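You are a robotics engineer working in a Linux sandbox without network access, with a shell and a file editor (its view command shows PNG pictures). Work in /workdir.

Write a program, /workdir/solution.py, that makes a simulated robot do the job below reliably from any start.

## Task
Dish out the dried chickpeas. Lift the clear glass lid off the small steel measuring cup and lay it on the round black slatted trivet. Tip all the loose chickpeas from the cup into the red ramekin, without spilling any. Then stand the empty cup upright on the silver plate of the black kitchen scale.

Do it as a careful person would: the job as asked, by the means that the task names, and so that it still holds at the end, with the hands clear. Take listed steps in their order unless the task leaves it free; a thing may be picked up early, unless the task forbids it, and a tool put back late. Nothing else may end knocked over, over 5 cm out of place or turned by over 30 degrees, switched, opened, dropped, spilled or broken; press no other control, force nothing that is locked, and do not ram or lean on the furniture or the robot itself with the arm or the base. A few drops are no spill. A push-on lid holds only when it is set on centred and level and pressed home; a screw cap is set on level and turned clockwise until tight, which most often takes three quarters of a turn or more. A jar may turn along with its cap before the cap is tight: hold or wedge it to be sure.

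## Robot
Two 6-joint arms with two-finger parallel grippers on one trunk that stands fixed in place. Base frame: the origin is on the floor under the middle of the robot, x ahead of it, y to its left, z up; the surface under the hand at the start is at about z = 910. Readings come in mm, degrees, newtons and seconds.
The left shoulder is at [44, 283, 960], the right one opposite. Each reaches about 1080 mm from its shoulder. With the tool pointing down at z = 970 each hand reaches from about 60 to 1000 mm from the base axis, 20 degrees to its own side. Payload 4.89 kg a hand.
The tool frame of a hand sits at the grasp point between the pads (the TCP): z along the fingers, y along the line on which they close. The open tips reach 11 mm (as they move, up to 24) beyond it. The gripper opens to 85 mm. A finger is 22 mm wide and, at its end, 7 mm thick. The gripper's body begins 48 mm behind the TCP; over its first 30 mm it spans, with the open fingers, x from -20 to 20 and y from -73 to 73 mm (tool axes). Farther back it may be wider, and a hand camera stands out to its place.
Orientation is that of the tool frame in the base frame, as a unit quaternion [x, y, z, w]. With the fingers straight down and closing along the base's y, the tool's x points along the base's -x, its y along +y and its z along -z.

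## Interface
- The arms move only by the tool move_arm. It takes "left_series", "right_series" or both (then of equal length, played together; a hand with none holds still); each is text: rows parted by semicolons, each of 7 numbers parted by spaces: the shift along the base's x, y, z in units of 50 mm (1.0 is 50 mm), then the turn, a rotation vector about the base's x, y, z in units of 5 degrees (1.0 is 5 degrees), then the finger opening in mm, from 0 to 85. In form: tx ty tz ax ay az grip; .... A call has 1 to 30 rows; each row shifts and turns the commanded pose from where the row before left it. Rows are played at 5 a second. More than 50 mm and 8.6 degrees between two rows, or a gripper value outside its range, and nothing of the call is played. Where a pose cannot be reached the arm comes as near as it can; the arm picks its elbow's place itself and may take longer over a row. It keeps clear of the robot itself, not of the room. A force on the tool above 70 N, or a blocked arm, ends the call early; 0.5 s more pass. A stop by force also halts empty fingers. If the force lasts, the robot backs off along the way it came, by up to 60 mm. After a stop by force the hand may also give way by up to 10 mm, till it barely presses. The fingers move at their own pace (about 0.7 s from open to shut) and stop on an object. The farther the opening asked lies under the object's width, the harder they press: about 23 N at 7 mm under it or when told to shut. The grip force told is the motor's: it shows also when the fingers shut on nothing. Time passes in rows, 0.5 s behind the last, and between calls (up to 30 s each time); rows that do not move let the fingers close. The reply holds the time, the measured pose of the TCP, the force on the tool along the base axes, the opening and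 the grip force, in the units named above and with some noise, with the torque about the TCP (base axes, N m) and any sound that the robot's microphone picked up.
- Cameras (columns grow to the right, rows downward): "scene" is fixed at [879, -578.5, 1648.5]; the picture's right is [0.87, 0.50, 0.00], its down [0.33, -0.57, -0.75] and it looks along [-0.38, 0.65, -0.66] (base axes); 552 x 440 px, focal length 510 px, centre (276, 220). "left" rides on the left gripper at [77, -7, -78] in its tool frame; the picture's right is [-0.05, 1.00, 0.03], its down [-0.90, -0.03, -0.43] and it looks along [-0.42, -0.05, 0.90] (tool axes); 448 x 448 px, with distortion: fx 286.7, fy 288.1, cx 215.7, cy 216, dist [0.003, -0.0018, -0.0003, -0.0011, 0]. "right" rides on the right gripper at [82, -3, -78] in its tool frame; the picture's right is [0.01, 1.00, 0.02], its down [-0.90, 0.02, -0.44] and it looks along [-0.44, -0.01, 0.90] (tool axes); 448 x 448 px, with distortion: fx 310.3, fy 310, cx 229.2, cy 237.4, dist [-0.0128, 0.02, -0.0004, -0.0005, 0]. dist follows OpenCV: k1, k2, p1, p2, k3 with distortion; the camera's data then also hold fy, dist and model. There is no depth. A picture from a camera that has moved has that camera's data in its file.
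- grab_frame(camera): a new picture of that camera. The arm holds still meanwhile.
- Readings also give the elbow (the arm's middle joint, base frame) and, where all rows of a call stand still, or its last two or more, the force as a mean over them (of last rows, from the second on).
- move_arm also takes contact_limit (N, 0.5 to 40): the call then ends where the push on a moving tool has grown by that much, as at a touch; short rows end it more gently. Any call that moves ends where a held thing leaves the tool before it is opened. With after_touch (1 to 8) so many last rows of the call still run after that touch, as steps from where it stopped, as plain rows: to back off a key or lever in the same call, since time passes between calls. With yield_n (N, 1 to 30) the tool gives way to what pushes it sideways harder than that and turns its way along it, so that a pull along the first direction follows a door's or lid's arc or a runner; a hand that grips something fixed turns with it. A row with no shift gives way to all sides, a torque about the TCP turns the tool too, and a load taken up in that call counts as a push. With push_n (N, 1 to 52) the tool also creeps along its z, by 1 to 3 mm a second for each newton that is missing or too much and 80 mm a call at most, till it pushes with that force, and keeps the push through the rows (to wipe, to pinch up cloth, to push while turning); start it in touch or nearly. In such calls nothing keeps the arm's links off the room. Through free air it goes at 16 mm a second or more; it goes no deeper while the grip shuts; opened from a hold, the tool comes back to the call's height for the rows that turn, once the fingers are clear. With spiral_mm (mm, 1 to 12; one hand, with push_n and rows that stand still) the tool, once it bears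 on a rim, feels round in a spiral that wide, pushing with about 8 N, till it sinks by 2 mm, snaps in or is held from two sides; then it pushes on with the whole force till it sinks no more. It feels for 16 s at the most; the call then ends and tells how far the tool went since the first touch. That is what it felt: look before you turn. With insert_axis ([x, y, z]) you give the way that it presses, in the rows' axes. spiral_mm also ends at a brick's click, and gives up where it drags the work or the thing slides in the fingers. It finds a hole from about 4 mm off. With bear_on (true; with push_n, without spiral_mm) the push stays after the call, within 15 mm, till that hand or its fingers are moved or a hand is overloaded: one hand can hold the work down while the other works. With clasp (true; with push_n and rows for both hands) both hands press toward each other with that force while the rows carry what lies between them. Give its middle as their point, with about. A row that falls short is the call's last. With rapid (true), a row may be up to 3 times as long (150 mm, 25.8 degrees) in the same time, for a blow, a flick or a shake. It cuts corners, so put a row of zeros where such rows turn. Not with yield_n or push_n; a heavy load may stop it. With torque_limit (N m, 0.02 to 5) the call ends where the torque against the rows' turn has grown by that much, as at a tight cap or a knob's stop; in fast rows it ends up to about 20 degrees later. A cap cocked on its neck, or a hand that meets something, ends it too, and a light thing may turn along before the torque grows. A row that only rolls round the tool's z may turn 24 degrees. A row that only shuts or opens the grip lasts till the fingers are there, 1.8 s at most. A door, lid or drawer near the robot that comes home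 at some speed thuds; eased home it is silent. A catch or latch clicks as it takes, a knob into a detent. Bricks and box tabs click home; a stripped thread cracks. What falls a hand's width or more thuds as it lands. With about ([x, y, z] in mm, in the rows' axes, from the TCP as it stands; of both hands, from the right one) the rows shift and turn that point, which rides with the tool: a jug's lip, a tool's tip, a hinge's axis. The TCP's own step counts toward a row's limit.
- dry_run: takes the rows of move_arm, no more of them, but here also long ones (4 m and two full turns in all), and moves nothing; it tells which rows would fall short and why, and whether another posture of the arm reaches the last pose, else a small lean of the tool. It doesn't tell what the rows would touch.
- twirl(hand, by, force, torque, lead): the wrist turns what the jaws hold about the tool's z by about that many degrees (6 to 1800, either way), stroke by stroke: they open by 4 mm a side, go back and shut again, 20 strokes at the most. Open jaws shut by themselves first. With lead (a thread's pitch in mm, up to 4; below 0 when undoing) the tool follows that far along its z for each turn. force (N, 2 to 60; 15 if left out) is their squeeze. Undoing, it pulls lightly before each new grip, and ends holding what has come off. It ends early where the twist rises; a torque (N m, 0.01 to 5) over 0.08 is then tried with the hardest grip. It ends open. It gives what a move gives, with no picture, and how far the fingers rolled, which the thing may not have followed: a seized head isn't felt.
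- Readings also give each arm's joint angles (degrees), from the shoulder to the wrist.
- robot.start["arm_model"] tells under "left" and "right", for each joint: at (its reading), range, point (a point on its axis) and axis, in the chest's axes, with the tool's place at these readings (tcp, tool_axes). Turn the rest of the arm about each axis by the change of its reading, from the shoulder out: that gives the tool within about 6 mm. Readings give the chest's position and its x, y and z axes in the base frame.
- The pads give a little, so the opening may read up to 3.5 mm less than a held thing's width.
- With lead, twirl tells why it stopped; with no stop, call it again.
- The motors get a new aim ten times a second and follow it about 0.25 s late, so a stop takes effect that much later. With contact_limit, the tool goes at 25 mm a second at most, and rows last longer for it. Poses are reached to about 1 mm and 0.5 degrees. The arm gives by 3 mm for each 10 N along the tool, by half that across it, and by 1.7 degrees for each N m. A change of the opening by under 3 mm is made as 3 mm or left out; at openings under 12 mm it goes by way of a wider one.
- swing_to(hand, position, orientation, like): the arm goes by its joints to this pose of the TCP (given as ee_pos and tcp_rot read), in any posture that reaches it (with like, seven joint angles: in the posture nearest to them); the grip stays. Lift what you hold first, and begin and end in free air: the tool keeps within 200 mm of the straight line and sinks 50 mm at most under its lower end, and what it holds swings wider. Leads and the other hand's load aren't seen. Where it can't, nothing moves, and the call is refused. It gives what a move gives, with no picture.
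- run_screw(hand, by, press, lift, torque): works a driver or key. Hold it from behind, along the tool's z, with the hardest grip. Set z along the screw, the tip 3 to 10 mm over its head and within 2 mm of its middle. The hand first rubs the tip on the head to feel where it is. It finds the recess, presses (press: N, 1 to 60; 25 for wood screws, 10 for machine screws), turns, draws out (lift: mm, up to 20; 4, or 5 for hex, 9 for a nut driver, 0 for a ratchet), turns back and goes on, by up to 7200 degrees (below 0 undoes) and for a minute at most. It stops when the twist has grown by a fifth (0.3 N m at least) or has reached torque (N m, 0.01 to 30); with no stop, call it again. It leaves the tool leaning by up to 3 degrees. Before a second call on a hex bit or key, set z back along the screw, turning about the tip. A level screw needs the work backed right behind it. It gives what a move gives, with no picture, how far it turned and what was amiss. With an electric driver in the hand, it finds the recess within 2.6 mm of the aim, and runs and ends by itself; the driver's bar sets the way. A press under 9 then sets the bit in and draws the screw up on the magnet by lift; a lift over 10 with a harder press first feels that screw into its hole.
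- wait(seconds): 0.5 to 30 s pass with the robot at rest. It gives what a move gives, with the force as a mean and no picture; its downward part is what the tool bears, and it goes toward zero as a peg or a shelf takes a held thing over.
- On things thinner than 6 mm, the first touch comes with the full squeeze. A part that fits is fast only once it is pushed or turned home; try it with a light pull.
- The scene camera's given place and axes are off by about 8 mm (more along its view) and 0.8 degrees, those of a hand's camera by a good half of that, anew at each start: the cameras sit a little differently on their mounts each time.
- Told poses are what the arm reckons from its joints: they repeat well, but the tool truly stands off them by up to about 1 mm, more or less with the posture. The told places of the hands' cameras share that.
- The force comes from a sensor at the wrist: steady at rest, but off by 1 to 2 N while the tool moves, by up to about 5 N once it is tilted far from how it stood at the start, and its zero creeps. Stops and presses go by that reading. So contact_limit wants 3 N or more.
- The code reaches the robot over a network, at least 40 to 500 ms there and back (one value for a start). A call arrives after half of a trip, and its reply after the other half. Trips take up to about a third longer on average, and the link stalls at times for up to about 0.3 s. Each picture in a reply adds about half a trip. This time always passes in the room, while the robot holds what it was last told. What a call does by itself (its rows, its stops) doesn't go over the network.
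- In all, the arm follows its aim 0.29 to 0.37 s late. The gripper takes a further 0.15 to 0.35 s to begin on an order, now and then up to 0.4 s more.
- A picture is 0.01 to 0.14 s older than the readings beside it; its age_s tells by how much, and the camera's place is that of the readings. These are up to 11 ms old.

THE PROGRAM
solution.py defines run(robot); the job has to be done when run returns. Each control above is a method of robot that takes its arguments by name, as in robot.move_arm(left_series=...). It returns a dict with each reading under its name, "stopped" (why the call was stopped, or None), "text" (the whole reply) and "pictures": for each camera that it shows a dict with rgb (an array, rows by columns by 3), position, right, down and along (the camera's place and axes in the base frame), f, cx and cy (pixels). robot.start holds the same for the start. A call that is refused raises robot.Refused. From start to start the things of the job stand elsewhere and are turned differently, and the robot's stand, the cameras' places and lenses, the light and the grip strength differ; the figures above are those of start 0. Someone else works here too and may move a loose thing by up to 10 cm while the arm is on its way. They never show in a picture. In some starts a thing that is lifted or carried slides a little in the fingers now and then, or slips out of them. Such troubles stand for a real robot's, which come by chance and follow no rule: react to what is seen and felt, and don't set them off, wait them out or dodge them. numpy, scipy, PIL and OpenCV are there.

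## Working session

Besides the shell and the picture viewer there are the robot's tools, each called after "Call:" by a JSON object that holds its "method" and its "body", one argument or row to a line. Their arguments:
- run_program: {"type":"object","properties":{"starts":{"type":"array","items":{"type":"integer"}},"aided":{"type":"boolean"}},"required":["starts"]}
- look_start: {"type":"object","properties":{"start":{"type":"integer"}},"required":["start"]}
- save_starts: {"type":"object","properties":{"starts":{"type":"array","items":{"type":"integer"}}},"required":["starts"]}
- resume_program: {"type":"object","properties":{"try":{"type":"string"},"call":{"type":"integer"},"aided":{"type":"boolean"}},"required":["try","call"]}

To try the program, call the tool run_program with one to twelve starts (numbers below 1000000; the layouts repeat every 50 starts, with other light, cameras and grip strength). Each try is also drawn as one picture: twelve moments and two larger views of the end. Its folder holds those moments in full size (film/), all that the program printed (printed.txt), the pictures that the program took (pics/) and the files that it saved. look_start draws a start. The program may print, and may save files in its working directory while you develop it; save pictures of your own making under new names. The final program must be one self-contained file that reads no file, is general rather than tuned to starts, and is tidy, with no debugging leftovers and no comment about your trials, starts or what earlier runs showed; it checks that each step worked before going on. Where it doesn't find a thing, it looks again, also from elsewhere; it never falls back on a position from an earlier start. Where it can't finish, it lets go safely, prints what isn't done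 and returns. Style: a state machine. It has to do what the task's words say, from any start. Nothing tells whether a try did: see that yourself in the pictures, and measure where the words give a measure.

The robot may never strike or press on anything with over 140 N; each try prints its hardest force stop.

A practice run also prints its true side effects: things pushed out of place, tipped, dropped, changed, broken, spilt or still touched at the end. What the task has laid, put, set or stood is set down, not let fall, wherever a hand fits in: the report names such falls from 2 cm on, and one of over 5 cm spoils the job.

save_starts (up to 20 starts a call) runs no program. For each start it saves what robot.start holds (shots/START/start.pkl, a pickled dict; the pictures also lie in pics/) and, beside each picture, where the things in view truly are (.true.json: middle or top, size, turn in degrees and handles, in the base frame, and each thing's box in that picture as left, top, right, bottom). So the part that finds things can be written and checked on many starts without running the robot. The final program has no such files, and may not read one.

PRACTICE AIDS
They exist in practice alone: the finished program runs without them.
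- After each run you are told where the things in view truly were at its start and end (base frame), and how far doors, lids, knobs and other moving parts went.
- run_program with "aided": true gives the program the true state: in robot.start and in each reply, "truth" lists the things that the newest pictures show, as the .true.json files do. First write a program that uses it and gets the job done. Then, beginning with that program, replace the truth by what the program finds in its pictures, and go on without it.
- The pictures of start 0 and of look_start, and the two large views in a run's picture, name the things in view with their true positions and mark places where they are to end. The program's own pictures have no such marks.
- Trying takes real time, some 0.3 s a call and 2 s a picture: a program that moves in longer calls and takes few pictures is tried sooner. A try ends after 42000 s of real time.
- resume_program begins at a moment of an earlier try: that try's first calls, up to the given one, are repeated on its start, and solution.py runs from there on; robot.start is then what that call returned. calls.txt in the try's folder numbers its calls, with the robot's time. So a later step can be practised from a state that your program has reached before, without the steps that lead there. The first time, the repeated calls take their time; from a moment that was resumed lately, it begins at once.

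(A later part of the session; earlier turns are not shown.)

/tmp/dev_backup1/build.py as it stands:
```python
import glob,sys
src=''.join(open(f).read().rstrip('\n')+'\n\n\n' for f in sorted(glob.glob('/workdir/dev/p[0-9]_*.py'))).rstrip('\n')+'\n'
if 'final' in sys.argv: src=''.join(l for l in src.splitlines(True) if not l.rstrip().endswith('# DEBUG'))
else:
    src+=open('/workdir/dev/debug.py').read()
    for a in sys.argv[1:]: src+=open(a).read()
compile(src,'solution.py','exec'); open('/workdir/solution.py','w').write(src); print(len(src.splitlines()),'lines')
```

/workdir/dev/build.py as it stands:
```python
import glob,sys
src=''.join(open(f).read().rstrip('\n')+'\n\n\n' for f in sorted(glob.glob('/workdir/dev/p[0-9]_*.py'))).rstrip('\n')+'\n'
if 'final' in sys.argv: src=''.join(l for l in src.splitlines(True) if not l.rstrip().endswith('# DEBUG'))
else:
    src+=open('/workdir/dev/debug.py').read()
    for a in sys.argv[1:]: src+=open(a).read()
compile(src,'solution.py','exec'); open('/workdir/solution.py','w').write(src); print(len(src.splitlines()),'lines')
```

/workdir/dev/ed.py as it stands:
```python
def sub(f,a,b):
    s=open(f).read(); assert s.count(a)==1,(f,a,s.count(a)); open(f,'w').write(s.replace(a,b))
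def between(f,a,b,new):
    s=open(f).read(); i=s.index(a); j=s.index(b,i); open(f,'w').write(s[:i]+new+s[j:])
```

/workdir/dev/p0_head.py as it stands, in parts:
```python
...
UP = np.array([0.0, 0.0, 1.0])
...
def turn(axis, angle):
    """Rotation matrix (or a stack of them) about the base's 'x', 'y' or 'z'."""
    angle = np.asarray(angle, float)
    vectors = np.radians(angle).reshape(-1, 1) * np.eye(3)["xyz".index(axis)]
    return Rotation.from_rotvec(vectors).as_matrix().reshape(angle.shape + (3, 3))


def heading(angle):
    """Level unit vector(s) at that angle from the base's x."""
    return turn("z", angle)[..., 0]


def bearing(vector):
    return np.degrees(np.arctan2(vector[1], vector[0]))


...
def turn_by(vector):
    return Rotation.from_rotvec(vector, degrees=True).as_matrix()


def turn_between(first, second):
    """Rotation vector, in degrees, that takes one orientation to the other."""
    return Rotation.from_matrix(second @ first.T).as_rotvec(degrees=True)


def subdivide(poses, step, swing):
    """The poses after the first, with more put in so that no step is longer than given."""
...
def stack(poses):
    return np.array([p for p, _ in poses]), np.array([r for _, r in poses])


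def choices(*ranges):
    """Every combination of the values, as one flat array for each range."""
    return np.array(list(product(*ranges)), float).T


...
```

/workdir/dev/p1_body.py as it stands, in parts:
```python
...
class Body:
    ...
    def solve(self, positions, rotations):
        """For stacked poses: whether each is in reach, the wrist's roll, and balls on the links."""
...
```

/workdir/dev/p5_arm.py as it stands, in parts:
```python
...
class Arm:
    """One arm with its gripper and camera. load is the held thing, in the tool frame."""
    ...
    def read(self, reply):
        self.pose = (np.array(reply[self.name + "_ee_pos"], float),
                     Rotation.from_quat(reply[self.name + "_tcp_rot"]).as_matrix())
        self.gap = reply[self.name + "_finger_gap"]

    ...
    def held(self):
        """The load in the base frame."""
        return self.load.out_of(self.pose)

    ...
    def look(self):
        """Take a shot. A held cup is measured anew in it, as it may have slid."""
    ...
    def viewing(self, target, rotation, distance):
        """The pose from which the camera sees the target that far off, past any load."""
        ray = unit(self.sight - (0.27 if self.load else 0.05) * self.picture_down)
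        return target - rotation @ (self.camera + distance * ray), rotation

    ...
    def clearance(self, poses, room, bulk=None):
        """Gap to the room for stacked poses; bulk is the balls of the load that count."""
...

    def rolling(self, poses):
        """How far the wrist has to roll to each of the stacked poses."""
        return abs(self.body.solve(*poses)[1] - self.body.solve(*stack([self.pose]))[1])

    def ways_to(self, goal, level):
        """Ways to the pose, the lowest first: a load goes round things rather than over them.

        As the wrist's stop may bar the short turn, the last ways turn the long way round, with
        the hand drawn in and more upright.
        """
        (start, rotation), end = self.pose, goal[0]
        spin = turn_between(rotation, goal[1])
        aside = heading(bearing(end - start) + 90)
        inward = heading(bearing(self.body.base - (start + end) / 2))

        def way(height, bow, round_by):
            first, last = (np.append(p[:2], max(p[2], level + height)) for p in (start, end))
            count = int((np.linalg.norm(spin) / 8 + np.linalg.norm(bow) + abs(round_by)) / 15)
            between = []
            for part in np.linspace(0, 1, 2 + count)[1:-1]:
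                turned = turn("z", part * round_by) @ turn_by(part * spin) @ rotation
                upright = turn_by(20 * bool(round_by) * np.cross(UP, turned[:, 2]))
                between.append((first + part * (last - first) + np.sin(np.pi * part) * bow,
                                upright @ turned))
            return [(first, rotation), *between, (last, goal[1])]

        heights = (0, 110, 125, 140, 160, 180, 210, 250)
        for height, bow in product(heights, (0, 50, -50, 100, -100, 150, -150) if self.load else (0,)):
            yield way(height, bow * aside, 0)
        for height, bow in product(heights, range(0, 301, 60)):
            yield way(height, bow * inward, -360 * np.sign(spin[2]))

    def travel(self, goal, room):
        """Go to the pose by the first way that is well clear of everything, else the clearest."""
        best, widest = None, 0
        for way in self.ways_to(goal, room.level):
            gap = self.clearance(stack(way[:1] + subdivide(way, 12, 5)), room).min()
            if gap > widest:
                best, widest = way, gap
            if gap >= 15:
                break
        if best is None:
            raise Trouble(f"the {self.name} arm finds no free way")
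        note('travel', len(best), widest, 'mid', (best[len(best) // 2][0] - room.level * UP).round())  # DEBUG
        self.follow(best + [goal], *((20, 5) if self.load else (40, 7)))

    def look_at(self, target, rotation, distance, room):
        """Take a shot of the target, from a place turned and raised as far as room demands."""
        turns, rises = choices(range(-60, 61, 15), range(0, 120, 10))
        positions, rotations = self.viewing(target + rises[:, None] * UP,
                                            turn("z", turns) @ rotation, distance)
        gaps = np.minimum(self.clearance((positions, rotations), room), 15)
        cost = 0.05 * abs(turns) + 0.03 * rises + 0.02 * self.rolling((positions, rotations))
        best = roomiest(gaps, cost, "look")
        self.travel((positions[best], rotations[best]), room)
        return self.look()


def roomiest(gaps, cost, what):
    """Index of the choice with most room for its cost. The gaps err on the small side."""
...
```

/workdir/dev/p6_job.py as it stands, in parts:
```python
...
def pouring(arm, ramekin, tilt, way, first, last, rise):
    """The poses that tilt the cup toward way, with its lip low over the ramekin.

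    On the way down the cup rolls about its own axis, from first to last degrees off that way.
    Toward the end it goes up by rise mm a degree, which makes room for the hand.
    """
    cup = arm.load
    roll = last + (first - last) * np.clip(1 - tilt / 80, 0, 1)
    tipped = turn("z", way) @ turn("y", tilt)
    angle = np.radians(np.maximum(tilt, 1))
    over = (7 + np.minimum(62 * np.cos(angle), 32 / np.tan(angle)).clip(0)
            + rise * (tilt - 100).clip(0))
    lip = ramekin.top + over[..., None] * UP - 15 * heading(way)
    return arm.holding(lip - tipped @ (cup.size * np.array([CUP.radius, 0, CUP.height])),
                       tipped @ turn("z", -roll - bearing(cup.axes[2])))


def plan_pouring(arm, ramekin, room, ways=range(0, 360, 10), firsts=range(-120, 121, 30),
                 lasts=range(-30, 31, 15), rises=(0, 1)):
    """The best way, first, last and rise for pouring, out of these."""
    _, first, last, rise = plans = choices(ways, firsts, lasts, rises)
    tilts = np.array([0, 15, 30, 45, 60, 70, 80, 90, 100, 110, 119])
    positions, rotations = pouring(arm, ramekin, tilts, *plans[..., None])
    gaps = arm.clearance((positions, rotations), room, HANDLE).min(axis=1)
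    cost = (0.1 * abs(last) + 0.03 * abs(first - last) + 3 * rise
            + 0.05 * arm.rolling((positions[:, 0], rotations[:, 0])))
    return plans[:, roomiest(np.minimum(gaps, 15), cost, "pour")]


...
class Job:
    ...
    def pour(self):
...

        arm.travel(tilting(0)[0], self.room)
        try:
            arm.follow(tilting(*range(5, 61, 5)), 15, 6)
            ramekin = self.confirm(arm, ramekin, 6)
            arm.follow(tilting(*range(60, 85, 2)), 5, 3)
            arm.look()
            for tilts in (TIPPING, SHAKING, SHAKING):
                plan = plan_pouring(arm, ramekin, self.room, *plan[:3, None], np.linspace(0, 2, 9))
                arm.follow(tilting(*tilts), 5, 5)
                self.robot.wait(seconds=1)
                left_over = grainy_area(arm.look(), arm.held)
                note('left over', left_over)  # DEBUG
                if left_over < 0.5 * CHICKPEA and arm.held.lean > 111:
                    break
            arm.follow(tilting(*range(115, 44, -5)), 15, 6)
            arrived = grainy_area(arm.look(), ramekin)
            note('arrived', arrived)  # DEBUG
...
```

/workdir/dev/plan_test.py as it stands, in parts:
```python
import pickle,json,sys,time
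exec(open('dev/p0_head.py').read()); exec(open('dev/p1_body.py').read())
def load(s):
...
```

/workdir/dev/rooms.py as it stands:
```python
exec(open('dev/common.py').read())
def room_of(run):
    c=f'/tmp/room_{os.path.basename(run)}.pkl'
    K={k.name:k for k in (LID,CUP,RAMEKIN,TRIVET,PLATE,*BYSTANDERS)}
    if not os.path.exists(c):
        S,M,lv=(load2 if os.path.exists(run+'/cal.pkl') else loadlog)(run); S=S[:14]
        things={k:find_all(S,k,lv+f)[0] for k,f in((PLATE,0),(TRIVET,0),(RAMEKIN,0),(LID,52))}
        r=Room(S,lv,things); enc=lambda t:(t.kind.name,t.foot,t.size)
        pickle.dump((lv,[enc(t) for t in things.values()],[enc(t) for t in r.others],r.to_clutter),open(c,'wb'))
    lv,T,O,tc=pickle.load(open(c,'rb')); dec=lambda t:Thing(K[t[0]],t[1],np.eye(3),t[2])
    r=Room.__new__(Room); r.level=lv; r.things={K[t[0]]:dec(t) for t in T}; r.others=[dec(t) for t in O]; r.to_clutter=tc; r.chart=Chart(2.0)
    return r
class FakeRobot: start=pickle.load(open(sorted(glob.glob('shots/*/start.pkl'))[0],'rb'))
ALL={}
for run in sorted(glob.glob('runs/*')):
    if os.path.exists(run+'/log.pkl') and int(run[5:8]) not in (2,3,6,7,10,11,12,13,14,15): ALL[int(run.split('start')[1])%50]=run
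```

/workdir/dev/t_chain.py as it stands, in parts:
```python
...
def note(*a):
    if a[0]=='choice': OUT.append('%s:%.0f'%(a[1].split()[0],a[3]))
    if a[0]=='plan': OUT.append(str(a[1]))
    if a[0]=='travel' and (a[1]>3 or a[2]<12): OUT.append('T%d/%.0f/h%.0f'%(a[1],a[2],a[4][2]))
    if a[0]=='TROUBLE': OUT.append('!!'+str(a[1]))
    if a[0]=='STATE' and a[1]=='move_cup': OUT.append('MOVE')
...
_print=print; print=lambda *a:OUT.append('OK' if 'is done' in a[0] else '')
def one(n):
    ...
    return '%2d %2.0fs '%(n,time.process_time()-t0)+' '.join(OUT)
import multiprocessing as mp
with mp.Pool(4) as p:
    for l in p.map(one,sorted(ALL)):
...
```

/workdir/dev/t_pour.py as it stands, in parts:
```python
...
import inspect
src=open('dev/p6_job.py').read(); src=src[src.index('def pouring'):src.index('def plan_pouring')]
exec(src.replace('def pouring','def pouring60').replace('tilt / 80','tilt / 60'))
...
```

```bash
cd /workdir && python - <<'E'
exec(open('dev/ed.py').read())
f='dev/p6_job.py'
sub(f,'Toward the end it goes up by rise mm a degree, which makes room for the hand.','Over the last degrees it goes up by rise, which makes room for the hand.')
sub(f,'rise * (tilt - 100).clip(0))','rise * np.interp(tilt, (106, 119), (0, 1)))')
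sub(f,'rises=(0, 1))','rises=(0, 30))')
sub(f,'''    tilts = np.array([0, 15, 30, 45, 60, 70, 80, 90, 100, 110, 119])
''','''    tilts = np.array([0, 15, 30, 45, 60, 70, 80, 90, 98, 106, 112, 119])
    tilts = tilts[tilts > min(arm.held.lean, 119) - 15]
''')
sub(f,'+ 3 * rise','+ 0.12 * rise')
sub(f,'''                plan = plan_pouring(arm, ramekin, self.room, *plan[:3, None], np.linspace(0, 2, 9))
''','''                way, first, last, _ = plan
                plan = plan_pouring(arm, ramekin, self.room, way + np.arange(-15, 16, 5), [first],
                                    [last], range(0, 51, 5))
                note('plan', plan)  # DEBUG
''')
sub('dev/p1_body.py','> -0.73','> -0.77')
f='dev/p5_arm.py'
sub(f,'np.sin(np.pi * part) * bow','2 * np.sqrt(part - part ** 2) * bow')
between(f,'    def rolling(','    def ways_to','''    def rolling(self, poses, start=None):
        """How far the wrist rolls to each of the stacked poses, from where it is or from start."""
        return abs(self.body.solve(*poses)[1] - self.body.solve(*stack([start or self.pose]))[1])

''')
between(f,'        turns, rises = choices(range(-60','        return self.look()\n\n\ndef roomiest','''        turns, rises = choices(range(0, 360, 5), range(0, 120, 10))
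        views = self.viewing(target + rises[:, None] * UP, turn("z", turns) @ rotation, distance)
        cost = 0.05 * self.rolling(views, self.viewing(target, rotation, distance)) + 0.03 * rises
        best = roomiest(np.minimum(self.clearance(views, room), 15), cost, "look")
        self.travel((views[0][best], views[1][best]), room)
''')
E
sed -i 's/mp.Pool(4)/mp.Pool(2)/' dev/t_chain.py; export OMP_NUM_THREADS=1; python dev/t_chain.py - 0 | sed 's/take:10 //; s/stand:33 //g; s/  */ /g'; for m in r c p t y; do for s in 1 2 3; do echo $m $s; python dev/t_chain.py $m $s q | sed 's/stand:33 //g; s/  */ /g' | cut -c1-200; done; done
```

```text
r 1
r 2
r 3
c 1
c 2
c 3
p 1
p 2
p 3
t 1
t 2
t 3
y 1
y 2
y 3multiprocessing.pool.RemoteTraceback: 
"""
Traceback (most recent call last):
  File "/workdir/dev/t_chain.py", line 22, in one
    OUT.clear(); run=ALL[n]; room=room_of(run); rng=np.random.default_rng([n,int(sys.argv[2])])
                                  ~~~~~~~^^^^^
  File "<string>", line 7, in room_of
IndexError: list index out of range
"""

The above exception was the direct cause of the following exception:

Traceback (most recent call last):
  File "/workdir/dev/t_chain.py", line 35, in <module>
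    for l in p.map(one,sorted(ALL)):
             ~~~~~^^^^^^^^^^^^^^^^^
IndexError: list index out of range
multiprocessing.pool.RemoteTraceback: 
"""
Traceback (most recent call last):
  File "/workdir/dev/t_chain.py", line 22, in one
    OUT.clear(); run=ALL[n]; room=room_of(run); rng=np.random.default_rng([n,int(sys.argv[2])])
                                  ~~~~~~~^^^^^
  File "<string>", line 7, in room_of
IndexError: list index out of range
"""

The above exception was the direct cause of the following exception:

Traceback (most recent call last):
  File "/workdir/dev/t_chain.py", line 35, in <module>
    for l in p.map(one,sorted(ALL)):
             ~~~~~^^^^^^^^^^^^^^^^^
IndexError: list index out of range
multiprocessing.pool.RemoteTraceback: 
"""
Traceback (most recent call last):
  File "/workdir/dev/t_chain.py", line 22, in one
    OUT.clear(); run=ALL[n]; room=room_of(run); rng=np.random.default_rng([n,int(sys.argv[2])])
                                  ~~~~~~~^^^^^
  File "<string>", line 7, in room_of
IndexError: list index out of range
"""

The above exception was the direct cause of the following exception:

Traceback (most recent call last):
  File "/workdir/dev/t_chain.py", line 35, in <module>
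    for l in p.map(one,sorted(ALL)):
             ~~~~~^^^^^^^^^^^^^^^^^
IndexError: list index out of range
multiprocessing.pool.RemoteTraceback: 
"""
Traceback (most recent call last):
  File "/workdir/dev/t_chain.py", line 22, in one
    OUT.clear(); run=ALL[n]; room=room_of(run); rng=np.random.default_rng([n,int(sys.argv[2])])
                                  ~~~~~~~^^^^^
  File "<string>", line 7, in room_of
IndexError: list index out of range
"""

The above exception was the direct cause of the following exception:

Traceback (most recent call last):
  File "/workdir/dev/t_chain.py", line 35, in <module>
    for l in p.map(one,sorted(ALL)):
             ~~~~~^^^^^^^^^^^^^^^^^
IndexError: list index out of range
multiprocessing.pool.RemoteTraceback: 
"""
Traceback (most recent call last):
  File "/workdir/dev/t_chain.py", line 22, in one
    OUT.clear(); run=ALL[n]; room=room_of(run); rng=np.random.default_rng([n,int(sys.argv[2])])
                                  ~~~~~~~^^^^^
  File "<string>", line 7, in room_of
IndexError: list index out of range
"""

The above exception was the direct cause of the following exception:

Traceback (most recent call last):
  File "/workdir/dev/t_chain.py", line 35, in <module>
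    for l in p.map(one,sorted(ALL)):
             ~~~~~^^^^^^^^^^^^^^^^^
IndexError: list index out of range
multiprocessing.pool.RemoteTraceback: 
"""
Traceback (most recent call last):
  File "/workdir/dev/t_chain.py", line 22, in one
    OUT.clear(); run=ALL[n]; room=room_of(run); rng=np.random.default_rng([n,int(sys.argv[2])])
                                  ~~~~~~~^^^^^
  File "<string>", line 7, in room_of
IndexError: list index out of range
"""

The above exception was the direct cause of the following exception:

Traceback (most recent call last):
  File "/workdir/dev/t_chain.py", line 35, in <module>
    for l in p.map(one,sorted(ALL)):
             ~~~~~^^^^^^^^^^^^^^^^^
IndexError: list index out of range
multiprocessing.pool.RemoteTraceback: 
"""
Traceback (most recent call last):
  File "/workdir/dev/t_chain.py", line 22, in one
    OUT.clear(); run=ALL[n]; room=room_of(run); rng=np.random.default_rng([n,int(sys.argv[2])])
                                  ~~~~~~~^^^^^
  File "<string>", line 7, in room_of
IndexError: list index out of range
"""

The above exception was the direct cause of the following exception:

Traceback (most recent call last):
  File "/workdir/dev/t_chain.py", line 35, in <module>
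    for l in p.map(one,sorted(ALL)):
             ~~~~~^^^^^^^^^^^^^^^^^
IndexError: list index out of range
multiprocessing.pool.RemoteTraceback: 
"""
Traceback (most recent call last):
  File "/workdir/dev/t_chain.py", line 22, in one
    OUT.clear(); run=ALL[n]; room=room_of(run); rng=np.random.default_rng([n,int(sys.argv[2])])
                                  ~~~~~~~^^^^^
  File "<string>", line 7, in room_of
IndexError: list index out of range
"""

The above exception was the direct cause of the following exception:

Traceback (most recent call last):
  File "/workdir/dev/t_chain.py", line 35, in <module>
    for l in p.map(one,sorted(ALL)):
             ~~~~~^^^^^^^^^^^^^^^^^
IndexError: list index out of range
multiprocessing.pool.RemoteTraceback: 
"""
Traceback (most recent call last):
  File "/workdir/dev/t_chain.py", line 22, in one
    OUT.clear(); run=ALL[n]; room=room_of(run); rng=np.random.default_rng([n,int(sys.argv[2])])
                                  ~~~~~~~^^^^^
  File "<string>", line 7, in room_of
IndexError: list index out of range
"""

The above exception was the direct cause of the following exception:

Traceback (most recent call last):
  File "/workdir/dev/t_chain.py", line 35, in <module>
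    for l in p.map(one,sorted(ALL)):
             ~~~~~^^^^^^^^^^^^^^^^^
IndexError: list index out of range
multiprocessing.pool.RemoteTraceback: 
"""
Traceback (most recent call last):
  File "/workdir/dev/t_chain.py", line 22, in one
    OUT.clear(); run=ALL[n]; room=room_of(run); rng=np.random.default_rng([n,int(sys.argv[2])])
                                  ~~~~~~~^^^^^
  File "<string>", line 7, in room_of
IndexError: list index out of range
"""

The above exception was the direct cause of the following exception:

Traceback (most recent call last):
  File "/workdir/dev/t_chain.py", line 35, in <module>
    for l in p.map(one,sorted(ALL)):
             ~~~~~^^^^^^^^^^^^^^^^^
IndexError: list index out of range
multiprocessing.pool.RemoteTraceback: 
"""
Traceback (most recent call last):
  File "/workdir/dev/t_chain.py", line 22, in one
    OUT.clear(); run=ALL[n]; room=room_of(run); rng=np.random.default_rng([n,int(sys.argv[2])])
                                  ~~~~~~~^^^^^
  File "<string>", line 7, in room_of
IndexError: list index out of range
"""

The above exception was the direct cause of the following exception:

Traceback (most recent call last):
  File "/workdir/dev/t_chain.py", line 35, in <module>
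    for l in p.map(one,sorted(ALL)):
             ~~~~~^^^^^^^^^^^^^^^^^
IndexError: list index out of range
multiprocessing.pool.RemoteTraceback: 
"""
Traceback (most recent call last):
  File "/workdir/dev/t_chain.py", line 22, in one
    OUT.clear(); run=ALL[n]; room=room_of(run); rng=np.random.default_rng([n,int(sys.argv[2])])
                                  ~~~~~~~^^^^^
  File "<string>", line 7, in room_of
IndexError: list index out of range
"""

The above exception was the direct cause of the following exception:

Traceback (most recent call last):
  File "/workdir/dev/t_chain.py", line 35, in <module>
    for l in p.map(one,sorted(ALL)):
             ~~~~~^^^^^^^^^^^^^^^^^
IndexError: list index out of range
multiprocessing.pool.RemoteTraceback: 
"""
Traceback (most recent call last):
  File "/workdir/dev/t_chain.py", line 22, in one
    OUT.clear(); run=ALL[n]; room=room_of(run); rng=np.random.default_rng([n,int(sys.argv[2])])
                                  ~~~~~~~^^^^^
  File "<string>", line 7, in room_of
IndexError: list index out of range
"""

The above exception was the direct cause of the following exception:

Traceback (most recent call last):
  File "/workdir/dev/t_chain.py", line 35, in <module>
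    for l in p.map(one,sorted(ALL)):
             ~~~~~^^^^^^^^^^^^^^^^^
IndexError: list index out of range
multiprocessing.pool.RemoteTraceback: 
"""
Traceback (most recent call last):
  File "/workdir/dev/t_chain.py", line 22, in one
    OUT.clear(); run=ALL[n]; room=room_of(run); rng=np.random.default_rng([n,int(sys.argv[2])])
                                  ~~~~~~~^^^^^
  File "<string>", line 7, in room_of
IndexError: list index out of range
"""

The above exception was the direct cause of the following exception:

Traceback (most recent call last):
  File "/workdir/dev/t_chain.py", line 35, in <module>
    for l in p.map(one,sorted(ALL)):
             ~~~~~^^^^^^^^^^^^^^^^^
IndexError: list index out of range
multiprocessing.pool.RemoteTraceback: 
"""
Traceback (most recent call last):
  File "/workdir/dev/t_chain.py", line 22, in one
    OUT.clear(); run=ALL[n]; room=room_of(run); rng=np.random.default_rng([n,int(sys.argv[2])])
                                  ~~~~~~~^^^^^
  File "<string>", line 7, in room_of
IndexError: list index out of range
"""

The above exception was the direct cause of the following exception:

Traceback (most recent call last):
  File "/workdir/dev/t_chain.py", line 35, in <module>
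    for l in p.map(one,sorted(ALL)):
             ~~~~~^^^^^^^^^^^^^^^^^
IndexError: list index out of range
multiprocessing.pool.RemoteTraceback: 
"""
Traceback (most recent call last):
  File "/workdir/dev/t_chain.py", line 22, in one
    OUT.clear(); run=ALL[n]; room=room_of(run); rng=np.random.default_rng([n,int(sys.argv[2])])
                                  ~~~~~~~^^^^^
  File "<string>", line 7, in room_of
IndexError: list index out of range
"""

The above exception was the direct cause of the following exception:

Traceback (most recent call last):
  File "/workdir/dev/t_chain.py", line 35, in <module>
    for l in p.map(one,sorted(ALL)):
             ~~~~~^^^^^^^^^^^^^^^^^
IndexError: list index out of range
```

```bash
cd /workdir && echo "for _r in ALL.values(): room_of(_r)" >> dev/rooms.py; export OMP_NUM_THREADS=1; python dev/t_chain.py - 0 2>&1 | tail -20 | sed 's/take:10 //; s/stand:33 //g; s/pour:15 //g; s/  */ /g; s/\.//g'; for m in r c p t y; do for s in 1 2; do echo $m $s; python dev/t_chain.py $m $s q 2>&1 | tail -5 | sed 's/stand:33 //g; s/pour:15 //g; s/  */ /g' | cut -c1-150; done; done
```

```text
 0 2s take:-1 T12/18/h110 [170 90 0 30] T5/16/h107 [170 90 0 25] stand:29 T8/15/h97 OK
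 1 2s take:10 T8/17/h110 [180 60 0 30] [165 60 0 5] OK
 2 4s take:23 T8/17/h110 [180 60 0 30] [185 60 0 15] !!the right arm finds no free way !!the right arm finds no free way set:24 
 3 2s take:1 pour:13 T8/17/h110 [180 90 -15 30] T8/15/h99 [180 90 -15 25] T5/21/h99 OK
 4 3s take:26 T31/24/h108 [300 0 0 0] [305 0 0 0] T47/16/h160 OK
 5 2s take:18 T8/23/h96 [160 90 15 0] T8/15/h98 [165 90 15 0] stand:31 OK
 6 2s take:0 T9/17/h110 [300 0 0 0] T10/21/h160 [305 0 0 0] T47/27/h160 OK
 7 2s take:15 T8/16/h113 [170 90 0 30] [165 90 0 15] stand:25 T8/15/h97 OK
 8 2s take:25 T31/26/h110 [290 0 0 0] [295 0 0 0] T47/18/h160 OK
 9 2s take:11 pour:14 T8/17/h110 pour:14 [180 60 0 30] T8/15/h99 [175 60 0 25] OK
10 1s take:27 T8/16/h113 [220 120 0 30] T5/16/h113 [225 120 0 30] T8/15/h98 OK
11 2s take:28 T8/17/h110 [170 60 0 0] [170 60 0 0] OK
12 2s take:26 T27/16/h103 [310 -30 0 0] [315 -30 0 0] T46/23/h160 OK
13 4s take:-4 T31/19/h110 [300 0 15 30] [310 0 15 5] !!the right arm finds no free way !!the right arm finds no free way set:24 
14 2s take:7 T9/17/h110 [ 90 -30 0 0] [ 80 -30 0 0] stand:20 T31/22/h160 stand:20 stand:20 OK
15 3s take:25 pour:12 T8/17/h110 pour:14 [320 30 0 0] T13/21/h160 [315 30 0 0] !!the right arm finds no free way !!the right arm finds no free way set:24 
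16 2s take:26 T8/18/h110 [160 60 0 0] [160 60 0 0] T5/17/h97 OK
17 3s take:11 T26/33/h97 [280 -60 0 0] T8/15/h99 [280 -60 0 0] stand:7 T42/34/h180 OK
18 2s take:14 T31/20/h103 [300 0 0 0] T12/15/h103 [305 0 0 0] T47/19/h160 OK
19 2s take:12 T30/15/h110 [280 -60 -15 30] [280 -60 -15 20] T42/34/h180 OK
r 1
12 4s take:10 take:26 T8/17/h110 [190. 60. 0. 30.] [195. 60. 0. 20.] !!the right arm finds no free way !!the right arm finds no free way set:24 
16 4s take:10 take:26 T8/18/h110 [150. 60. 15. 0.] [155. 60. 15. 0.] !!the right arm finds no free way !!the right arm finds no free way set:24 
19 4s take:10 take:12 pour:-3 T30/17/h125 pour:-3 [280. -90. -30. 30.] pour:10 [290. -90. -30. 15.] !!the right arm finds no free way !!the right arm 
r 2
10 4s take:10 take:27 T31/28/h98 [330. 30. -15. 0.] [335. 30. -15. 0.] !!the right arm finds no free way !!the right arm finds no free way set:24 
13 4s take:10 take:-4 T31/27/h110 [300. 0. 15. 0.] [310. 0. 15. 0.] !!the right arm finds no free way !!the right arm finds no free way set:24 
14 3s take:10 take:7 T9/17/h110 [290. 30. 0. 0.] T6/17/h110 [300. 30. 0. 0.] stand:20 !!the right arm finds no free way stand:20 !!the right arm finds
17 4s take:10 take:11 T31/33/h98 [290. 0. 15. 0.] [300. 0. 15. 0.] !!the right arm finds no free way !!the right arm finds no free way set:24 
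19 4s take:10 take:12 pour:10 T34/18/h125 pour:10 [290. -60. -30. 30.] pour:10 [290. -60. -30. 15.] !!the right arm finds no free way !!the right arm 
c 1
 1 5s take:10 take:26 MOVE set:24 T27/26/h125 T27/35/h139 take:33 T27/34/h129 [300. 0. 0. 0.] T12/15/h103 [305. 0. 0. 0.] !!the right arm finds no fre
 8 3s take:10 take:21 !!the right arm finds no free way !!the right arm finds no free way set:24 
13 5s take:10 take:-2 T35/8/h110 [300. 0. 15. 30.] [310. 0. 15. 5.] !!the right arm finds no free way !!the right arm finds no free way set:24 
c 2
 2 4s take:10 take:-3 [180. 60. 0. 30.] [185. 60. 0. 15.] !!the right arm finds no free way !!the right arm finds no free way set:24 
 3 4s take:10 take:27 MOVE set:24 T27/16/h110 T27/32/h139 take:33 T27/34/h129 [320. 30. -15. 0.] [330. 30. -15. 0.] !!the right arm finds no free way 
 8 3s take:10 take:11 !!the right arm finds no free way !!the right arm finds no free way set:24 
13 5s take:10 take:-2 T35/9/h110 [300. 0. 15. 30.] [310. 0. 15. 5.] !!the right arm finds no free way !!the right arm finds no free way set:24 
18 3s take:10 take:-3 !!the right arm finds no free way !!the right arm finds no free way set:24 
p 1
 2 4s take:10 take:23 T8/17/h110 [180. 60. 0. 30.] [185. 60. 0. 15.] stand:-3 !!the right arm finds no free way stand:-3 !!the right arm finds no free
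13 4s take:10 take:-4 T31/19/h110 [300. 0. 15. 30.] [310. 0. 15. 20.] !!the right arm finds no free way !!the right arm finds no free way set:24 
15 3s take:10 take:25 T31/33/h98 [320. 30. 0. 0.] T12/15/h99 [325. 30. 0. 0.] stand:23 !!the right arm finds no free way stand:23 !!the right arm find
p 2
 2 4s take:10 take:23 T8/17/h110 [180. 60. 0. 30.] [185. 60. 0. 15.] stand:-1 !!the right arm finds no free way stand:-1 !!the right arm finds no free
 6 3s take:10 take:0 T9/17/h110 [300. 0. 0. 0.] T10/21/h160 [305. 0. 0. 0.] stand:30 !!the right arm finds no free way stand:30 !!the right arm finds 
13 5s take:10 take:-4 T31/19/h110 [300. 0. 15. 30.] [310. 0. 15. 5.] !!the right arm finds no free way !!the right arm finds no free way set:24 
t 1
 2 4s take:10 take:23 pour:13 T8/17/h110 pour:13 [180. 60. 0. 30.] [195. 60. 0. 40.] !!the right arm finds no free way !!the right arm finds no free w
 9 4s take:10 take:11 pour:13 T8/17/h110 pour:13 [180. 60. 0. 30.] T8/15/h99 [190. 60. 0. 35.] !!the right arm finds no free way !!the right arm finds
11 4s take:10 take:28 T8/17/h110 [170. 60. 0. 30.] T8/16/h103 [185. 60. 0. 10.] !!the right arm finds no free way !!the right arm finds no free way se
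13 4s take:10 take:-4 T31/19/h110 [300. 0. 15. 30.] [310. 0. 15. 5.] !!the right arm finds no free way !!the right arm finds no free way set:24 
15 3s take:10 take:25 pour:12 T8/17/h110 pour:14 [320. 30. 0. 0.] T13/21/h160 [315. 30. 0. 0.] !!the right arm finds no free way !!the right arm finds
t 2
 1 5s take:10 take:10 T8/17/h110 [300. 0. 0. 0.] T35/26/h125 [305. 0. 0. 0.] !!the right arm finds no free way !!the right arm finds no free way set:2
13 5s take:10 take:-4 T31/19/h110 [300. 0. 15. 30.] [310. 0. 15. 5.] !!the right arm finds no free way !!the right arm finds no free way set:24 
15 3s take:10 take:25 pour:12 T8/17/h110 pour:14 [320. 30. 0. 0.] T13/21/h160 [315. 30. 0. 0.] !!the right arm finds no free way !!the right arm finds
y 1
13 4s take:10 take:2 T35/8/h110 [300. 0. 15. 30.] [310. 0. 15. 5.] !!the right arm finds no free way !!the right arm finds no free way set:24 
15 4s take:10 take:2 pour:12 T5/22/h125 pour:14 [320. 30. 0. 0.] T13/21/h160 [315. 30. 0. 0.] stand:21 !!the right arm finds no free way stand:21 !!th
17 3s take:10 take:26 !!the right arm finds no free way !!the right arm finds no free way set:24 
18 3s take:10 take:33 !!the right arm finds no free way !!the right arm finds no free way set:24 
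19 3s take:10 take:25 !!the right arm finds no free way !!the right arm finds no free way set:24 
y 2
11 3s take:10 take:26 MOVE set:24 take:27 T27/47/h129 !!the right arm finds no free way !!the right arm finds no free way set:24 
13 4s take:10 take:17 MOVE set:24 T5/19/h90 take:30 T27/42/h129 [300. 0. 15. 30.] [310. 0. 15. 5.] !!the right arm finds no free way !!the right arm f
15 4s take:10 take:33 pour:14 T12/2/h140 pour:14 [320. 30. 0. 0.] T12/15/h99 [315. 30. 0. 0.] stand:27 !!the right arm finds no free way stand:27 !!th
17 3s take:10 take:33 T27/13/h111 !!the right arm finds no free way !!the right arm finds no free way set:24 
19 4s take:10 take:28 MOVE set:24 T27/20/h110 T27/40/h139 take:33 T27/47/h129 !!the right arm finds no free way !!the right arm finds no free way set:
```

```bash
cd /workdir && python - <<'E'
exec(open('dev/ed.py').read())
f='dev/p6_job.py'
sub(f,'''    tilts = tilts[tilts > min(arm.held.lean, 119) - 15]
''','')
f='dev/p5_arm.py'
between(f,'    def ways_to(','    def travel(','''    def ways_to(self, goal, level):
        """Ways to the pose, the lowest first: a load goes round things rather than over them.

        Where the wrist can't follow those, the hand is drawn in and held more upright, and at
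        last it is turned the long way round.
        """
        (start, rotation), end = self.pose, goal[0]
        spin = turn_between(rotation, goal[1])
        aside = heading(bearing(end - start) + 90)
        inward = heading(bearing(self.body.base - (start + end) / 2))

        def way(height, bow, upright=0, round_by=0):
            first, last = (np.append(p[:2], max(p[2], level + height)) for p in (start, end))
            bends = np.linalg.norm(spin) / 120 + np.linalg.norm(bow) / 20 + upright / 2
            poses = [(first, rotation)]
            for part in np.linspace(0, 1, 2 + int(bends))[1:-1]:
                turned = turn("z", part * round_by) @ turn_by(part * spin) @ rotation
                poses.append((first + part * (last - first) + 2 * np.sqrt(part - part ** 2) * bow,
                              turn_by(upright * np.cross(UP, turned[:, 2])) @ turned))
            return poses + [(last, goal[1])]

        heights = (0, 110, 125, 140, 160, 180, 210, 250)
        bows = (0, 50, -50, 100, -100, 150, -150) if self.load else (0,)
        for height, bow in product(heights, bows):
            yield way(height, bow * aside)
        for round_by, height, bow in product((0, -360 * np.sign(spin[2])), heights, range(0, 361, 60)):
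            yield way(height, bow * inward, 20, round_by)

''')
E
cat > dev/chain.sh <<'E'
export OMP_NUM_THREADS=1; for m in $1; do for s in $2; do echo "$m$s:" ; python dev/t_chain.py $m $s q 2>&1 | tail -4 | sed 's/stand:33 //g; s/pour:15 //g; s/take:10 //; s/\.//g; s/  */ /g; s/the right arm finds //g' | cut -c1-130; done; done
E
sh dev/chain.sh - 0; sh dev/chain.sh "r c p t y" "1 2"
```

```text
-0:
15 4s take:25 pour:12 T7/17/h110 pour:14 [320 30 0 0] T10/21/h160 [315 30 0 0] !!no free way !!no free way set:24 
r1:
r2:
19 6s take:12 pour:10 T18/18/h125 pour:10 [290 -60 -30 30] pour:10 [290 -60 -30 15] !!no free way !!no free way set:24 T25/5/h90 
c1:
c2:
p1:
p2:
t1:
15 4s take:25 pour:12 T7/17/h110 pour:14 [320 30 0 0] T10/21/h160 [315 30 0 0] !!no free way !!no free way set:24 
t2:
15 4s take:25 pour:12 T7/17/h110 pour:14 [320 30 0 0] T10/21/h160 [315 30 0 0] !!no free way !!no free way set:24 
y1:
15 5s take:2 pour:12 T4/21/h125 pour:14 [320 30 0 0] T10/21/h160 [315 30 0 0] stand:21 !!no free way stand:21 !!no free way set:24
y2:
15 5s take:33 pour:14 T12/35/h97 pour:14 [320 30 0 0] T9/15/h98 [315 30 0 0] stand:27 !!no free way stand:27 !!no free way set:24 
```

```bash
cd /workdir && cat > /tmp/t.py <<'E'
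import sys; sys.argv=['x','-','0']
exec(open('dev/t_chain.py').read().split('import multiprocessing')[0])
_t=Arm.travel
def travel(self,goal,room):
    try: _t(self,goal,room)
    except Trouble:
        _print(self.pose[0],self.pose[1][:,2],goal[0],goal[1][:,2],turn_between(self.pose[1],goal[1]))
        for way in list(self.ways_to(goal,room.level))[-7::2]:
            S=stack(way[:1]+subdivide(way,12,5)); g=self.clearance(S,room); bad=np.where(g<0)[0]; _print(len(g),bad[[0,-1]],S[0][bad[0]],S[1][bad[0],:,2],self.body.solve(*S)[1][bad[0]])
        sys.exit()
Arm.travel=travel; one(15)
E
python /tmp/t.py
```

```text
[ 600.9    95.83 1023.55] [ 0.21 -0.77 -0.6 ] [ 880.08 -176.25 1003.59] [-0.   0.8 -0.6] [ -0.   0. 165.]
51 [ 0 48] [ 600.9    95.83 1164.49] [ 0.21 -0.77 -0.6 ] -44.98380723174219
60 [ 0 45] [ 600.9    95.83 1164.49] [ 0.21 -0.77 -0.6 ] -44.98380723174219
69 [0 5] [ 600.9    95.83 1164.49] [ 0.21 -0.77 -0.6 ] -44.98380723174219
93 [0 5] [ 600.9    95.83 1164.49] [ 0.21 -0.77 -0.6 ] -44.98380723174219
```

```bash
cd /workdir && python - <<'E'
exec(open('dev/ed.py').read())
f='dev/p5_arm.py'
sub(f,'''        for round_by, height, bow in product((0, -360 * np.sign(spin[2])), heights, range(0, 361, 60)):
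            yield way(height, bow * inward, 20, round_by)
''','''        for round_by in (0, -360 * np.sign(spin[2])):
            for height, arch, bow in product(heights, (0, 70), range(0, 361, 60)):
                yield way(height, arch * UP + bow * inward, 20, round_by)
''')
E
sh dev/chain.sh - 0; sh dev/chain.sh "r c p y" "2 3 4 5" | tr '\n' ' ' | sed 's/ \([0-9]* [0-9]*s \)/\n\1/g'
```

```text
-0:
r2: r3: 
5 2s take:18 !!there is no room to pour !!there is no room to pour set:24  r4: r5: c2: c3: c4: c5: p2: p3: p4: p5:
19 4s take:12 T19/20/h168 [290 -60 -15 0] [285 -60 -15 0] !!there is no room to stand the cup !!there is no room to stand the cup  y2: y3: y4: y5: 
```

```bash
cd /workdir && python dev/build.py
```

```text
1223 lines
```

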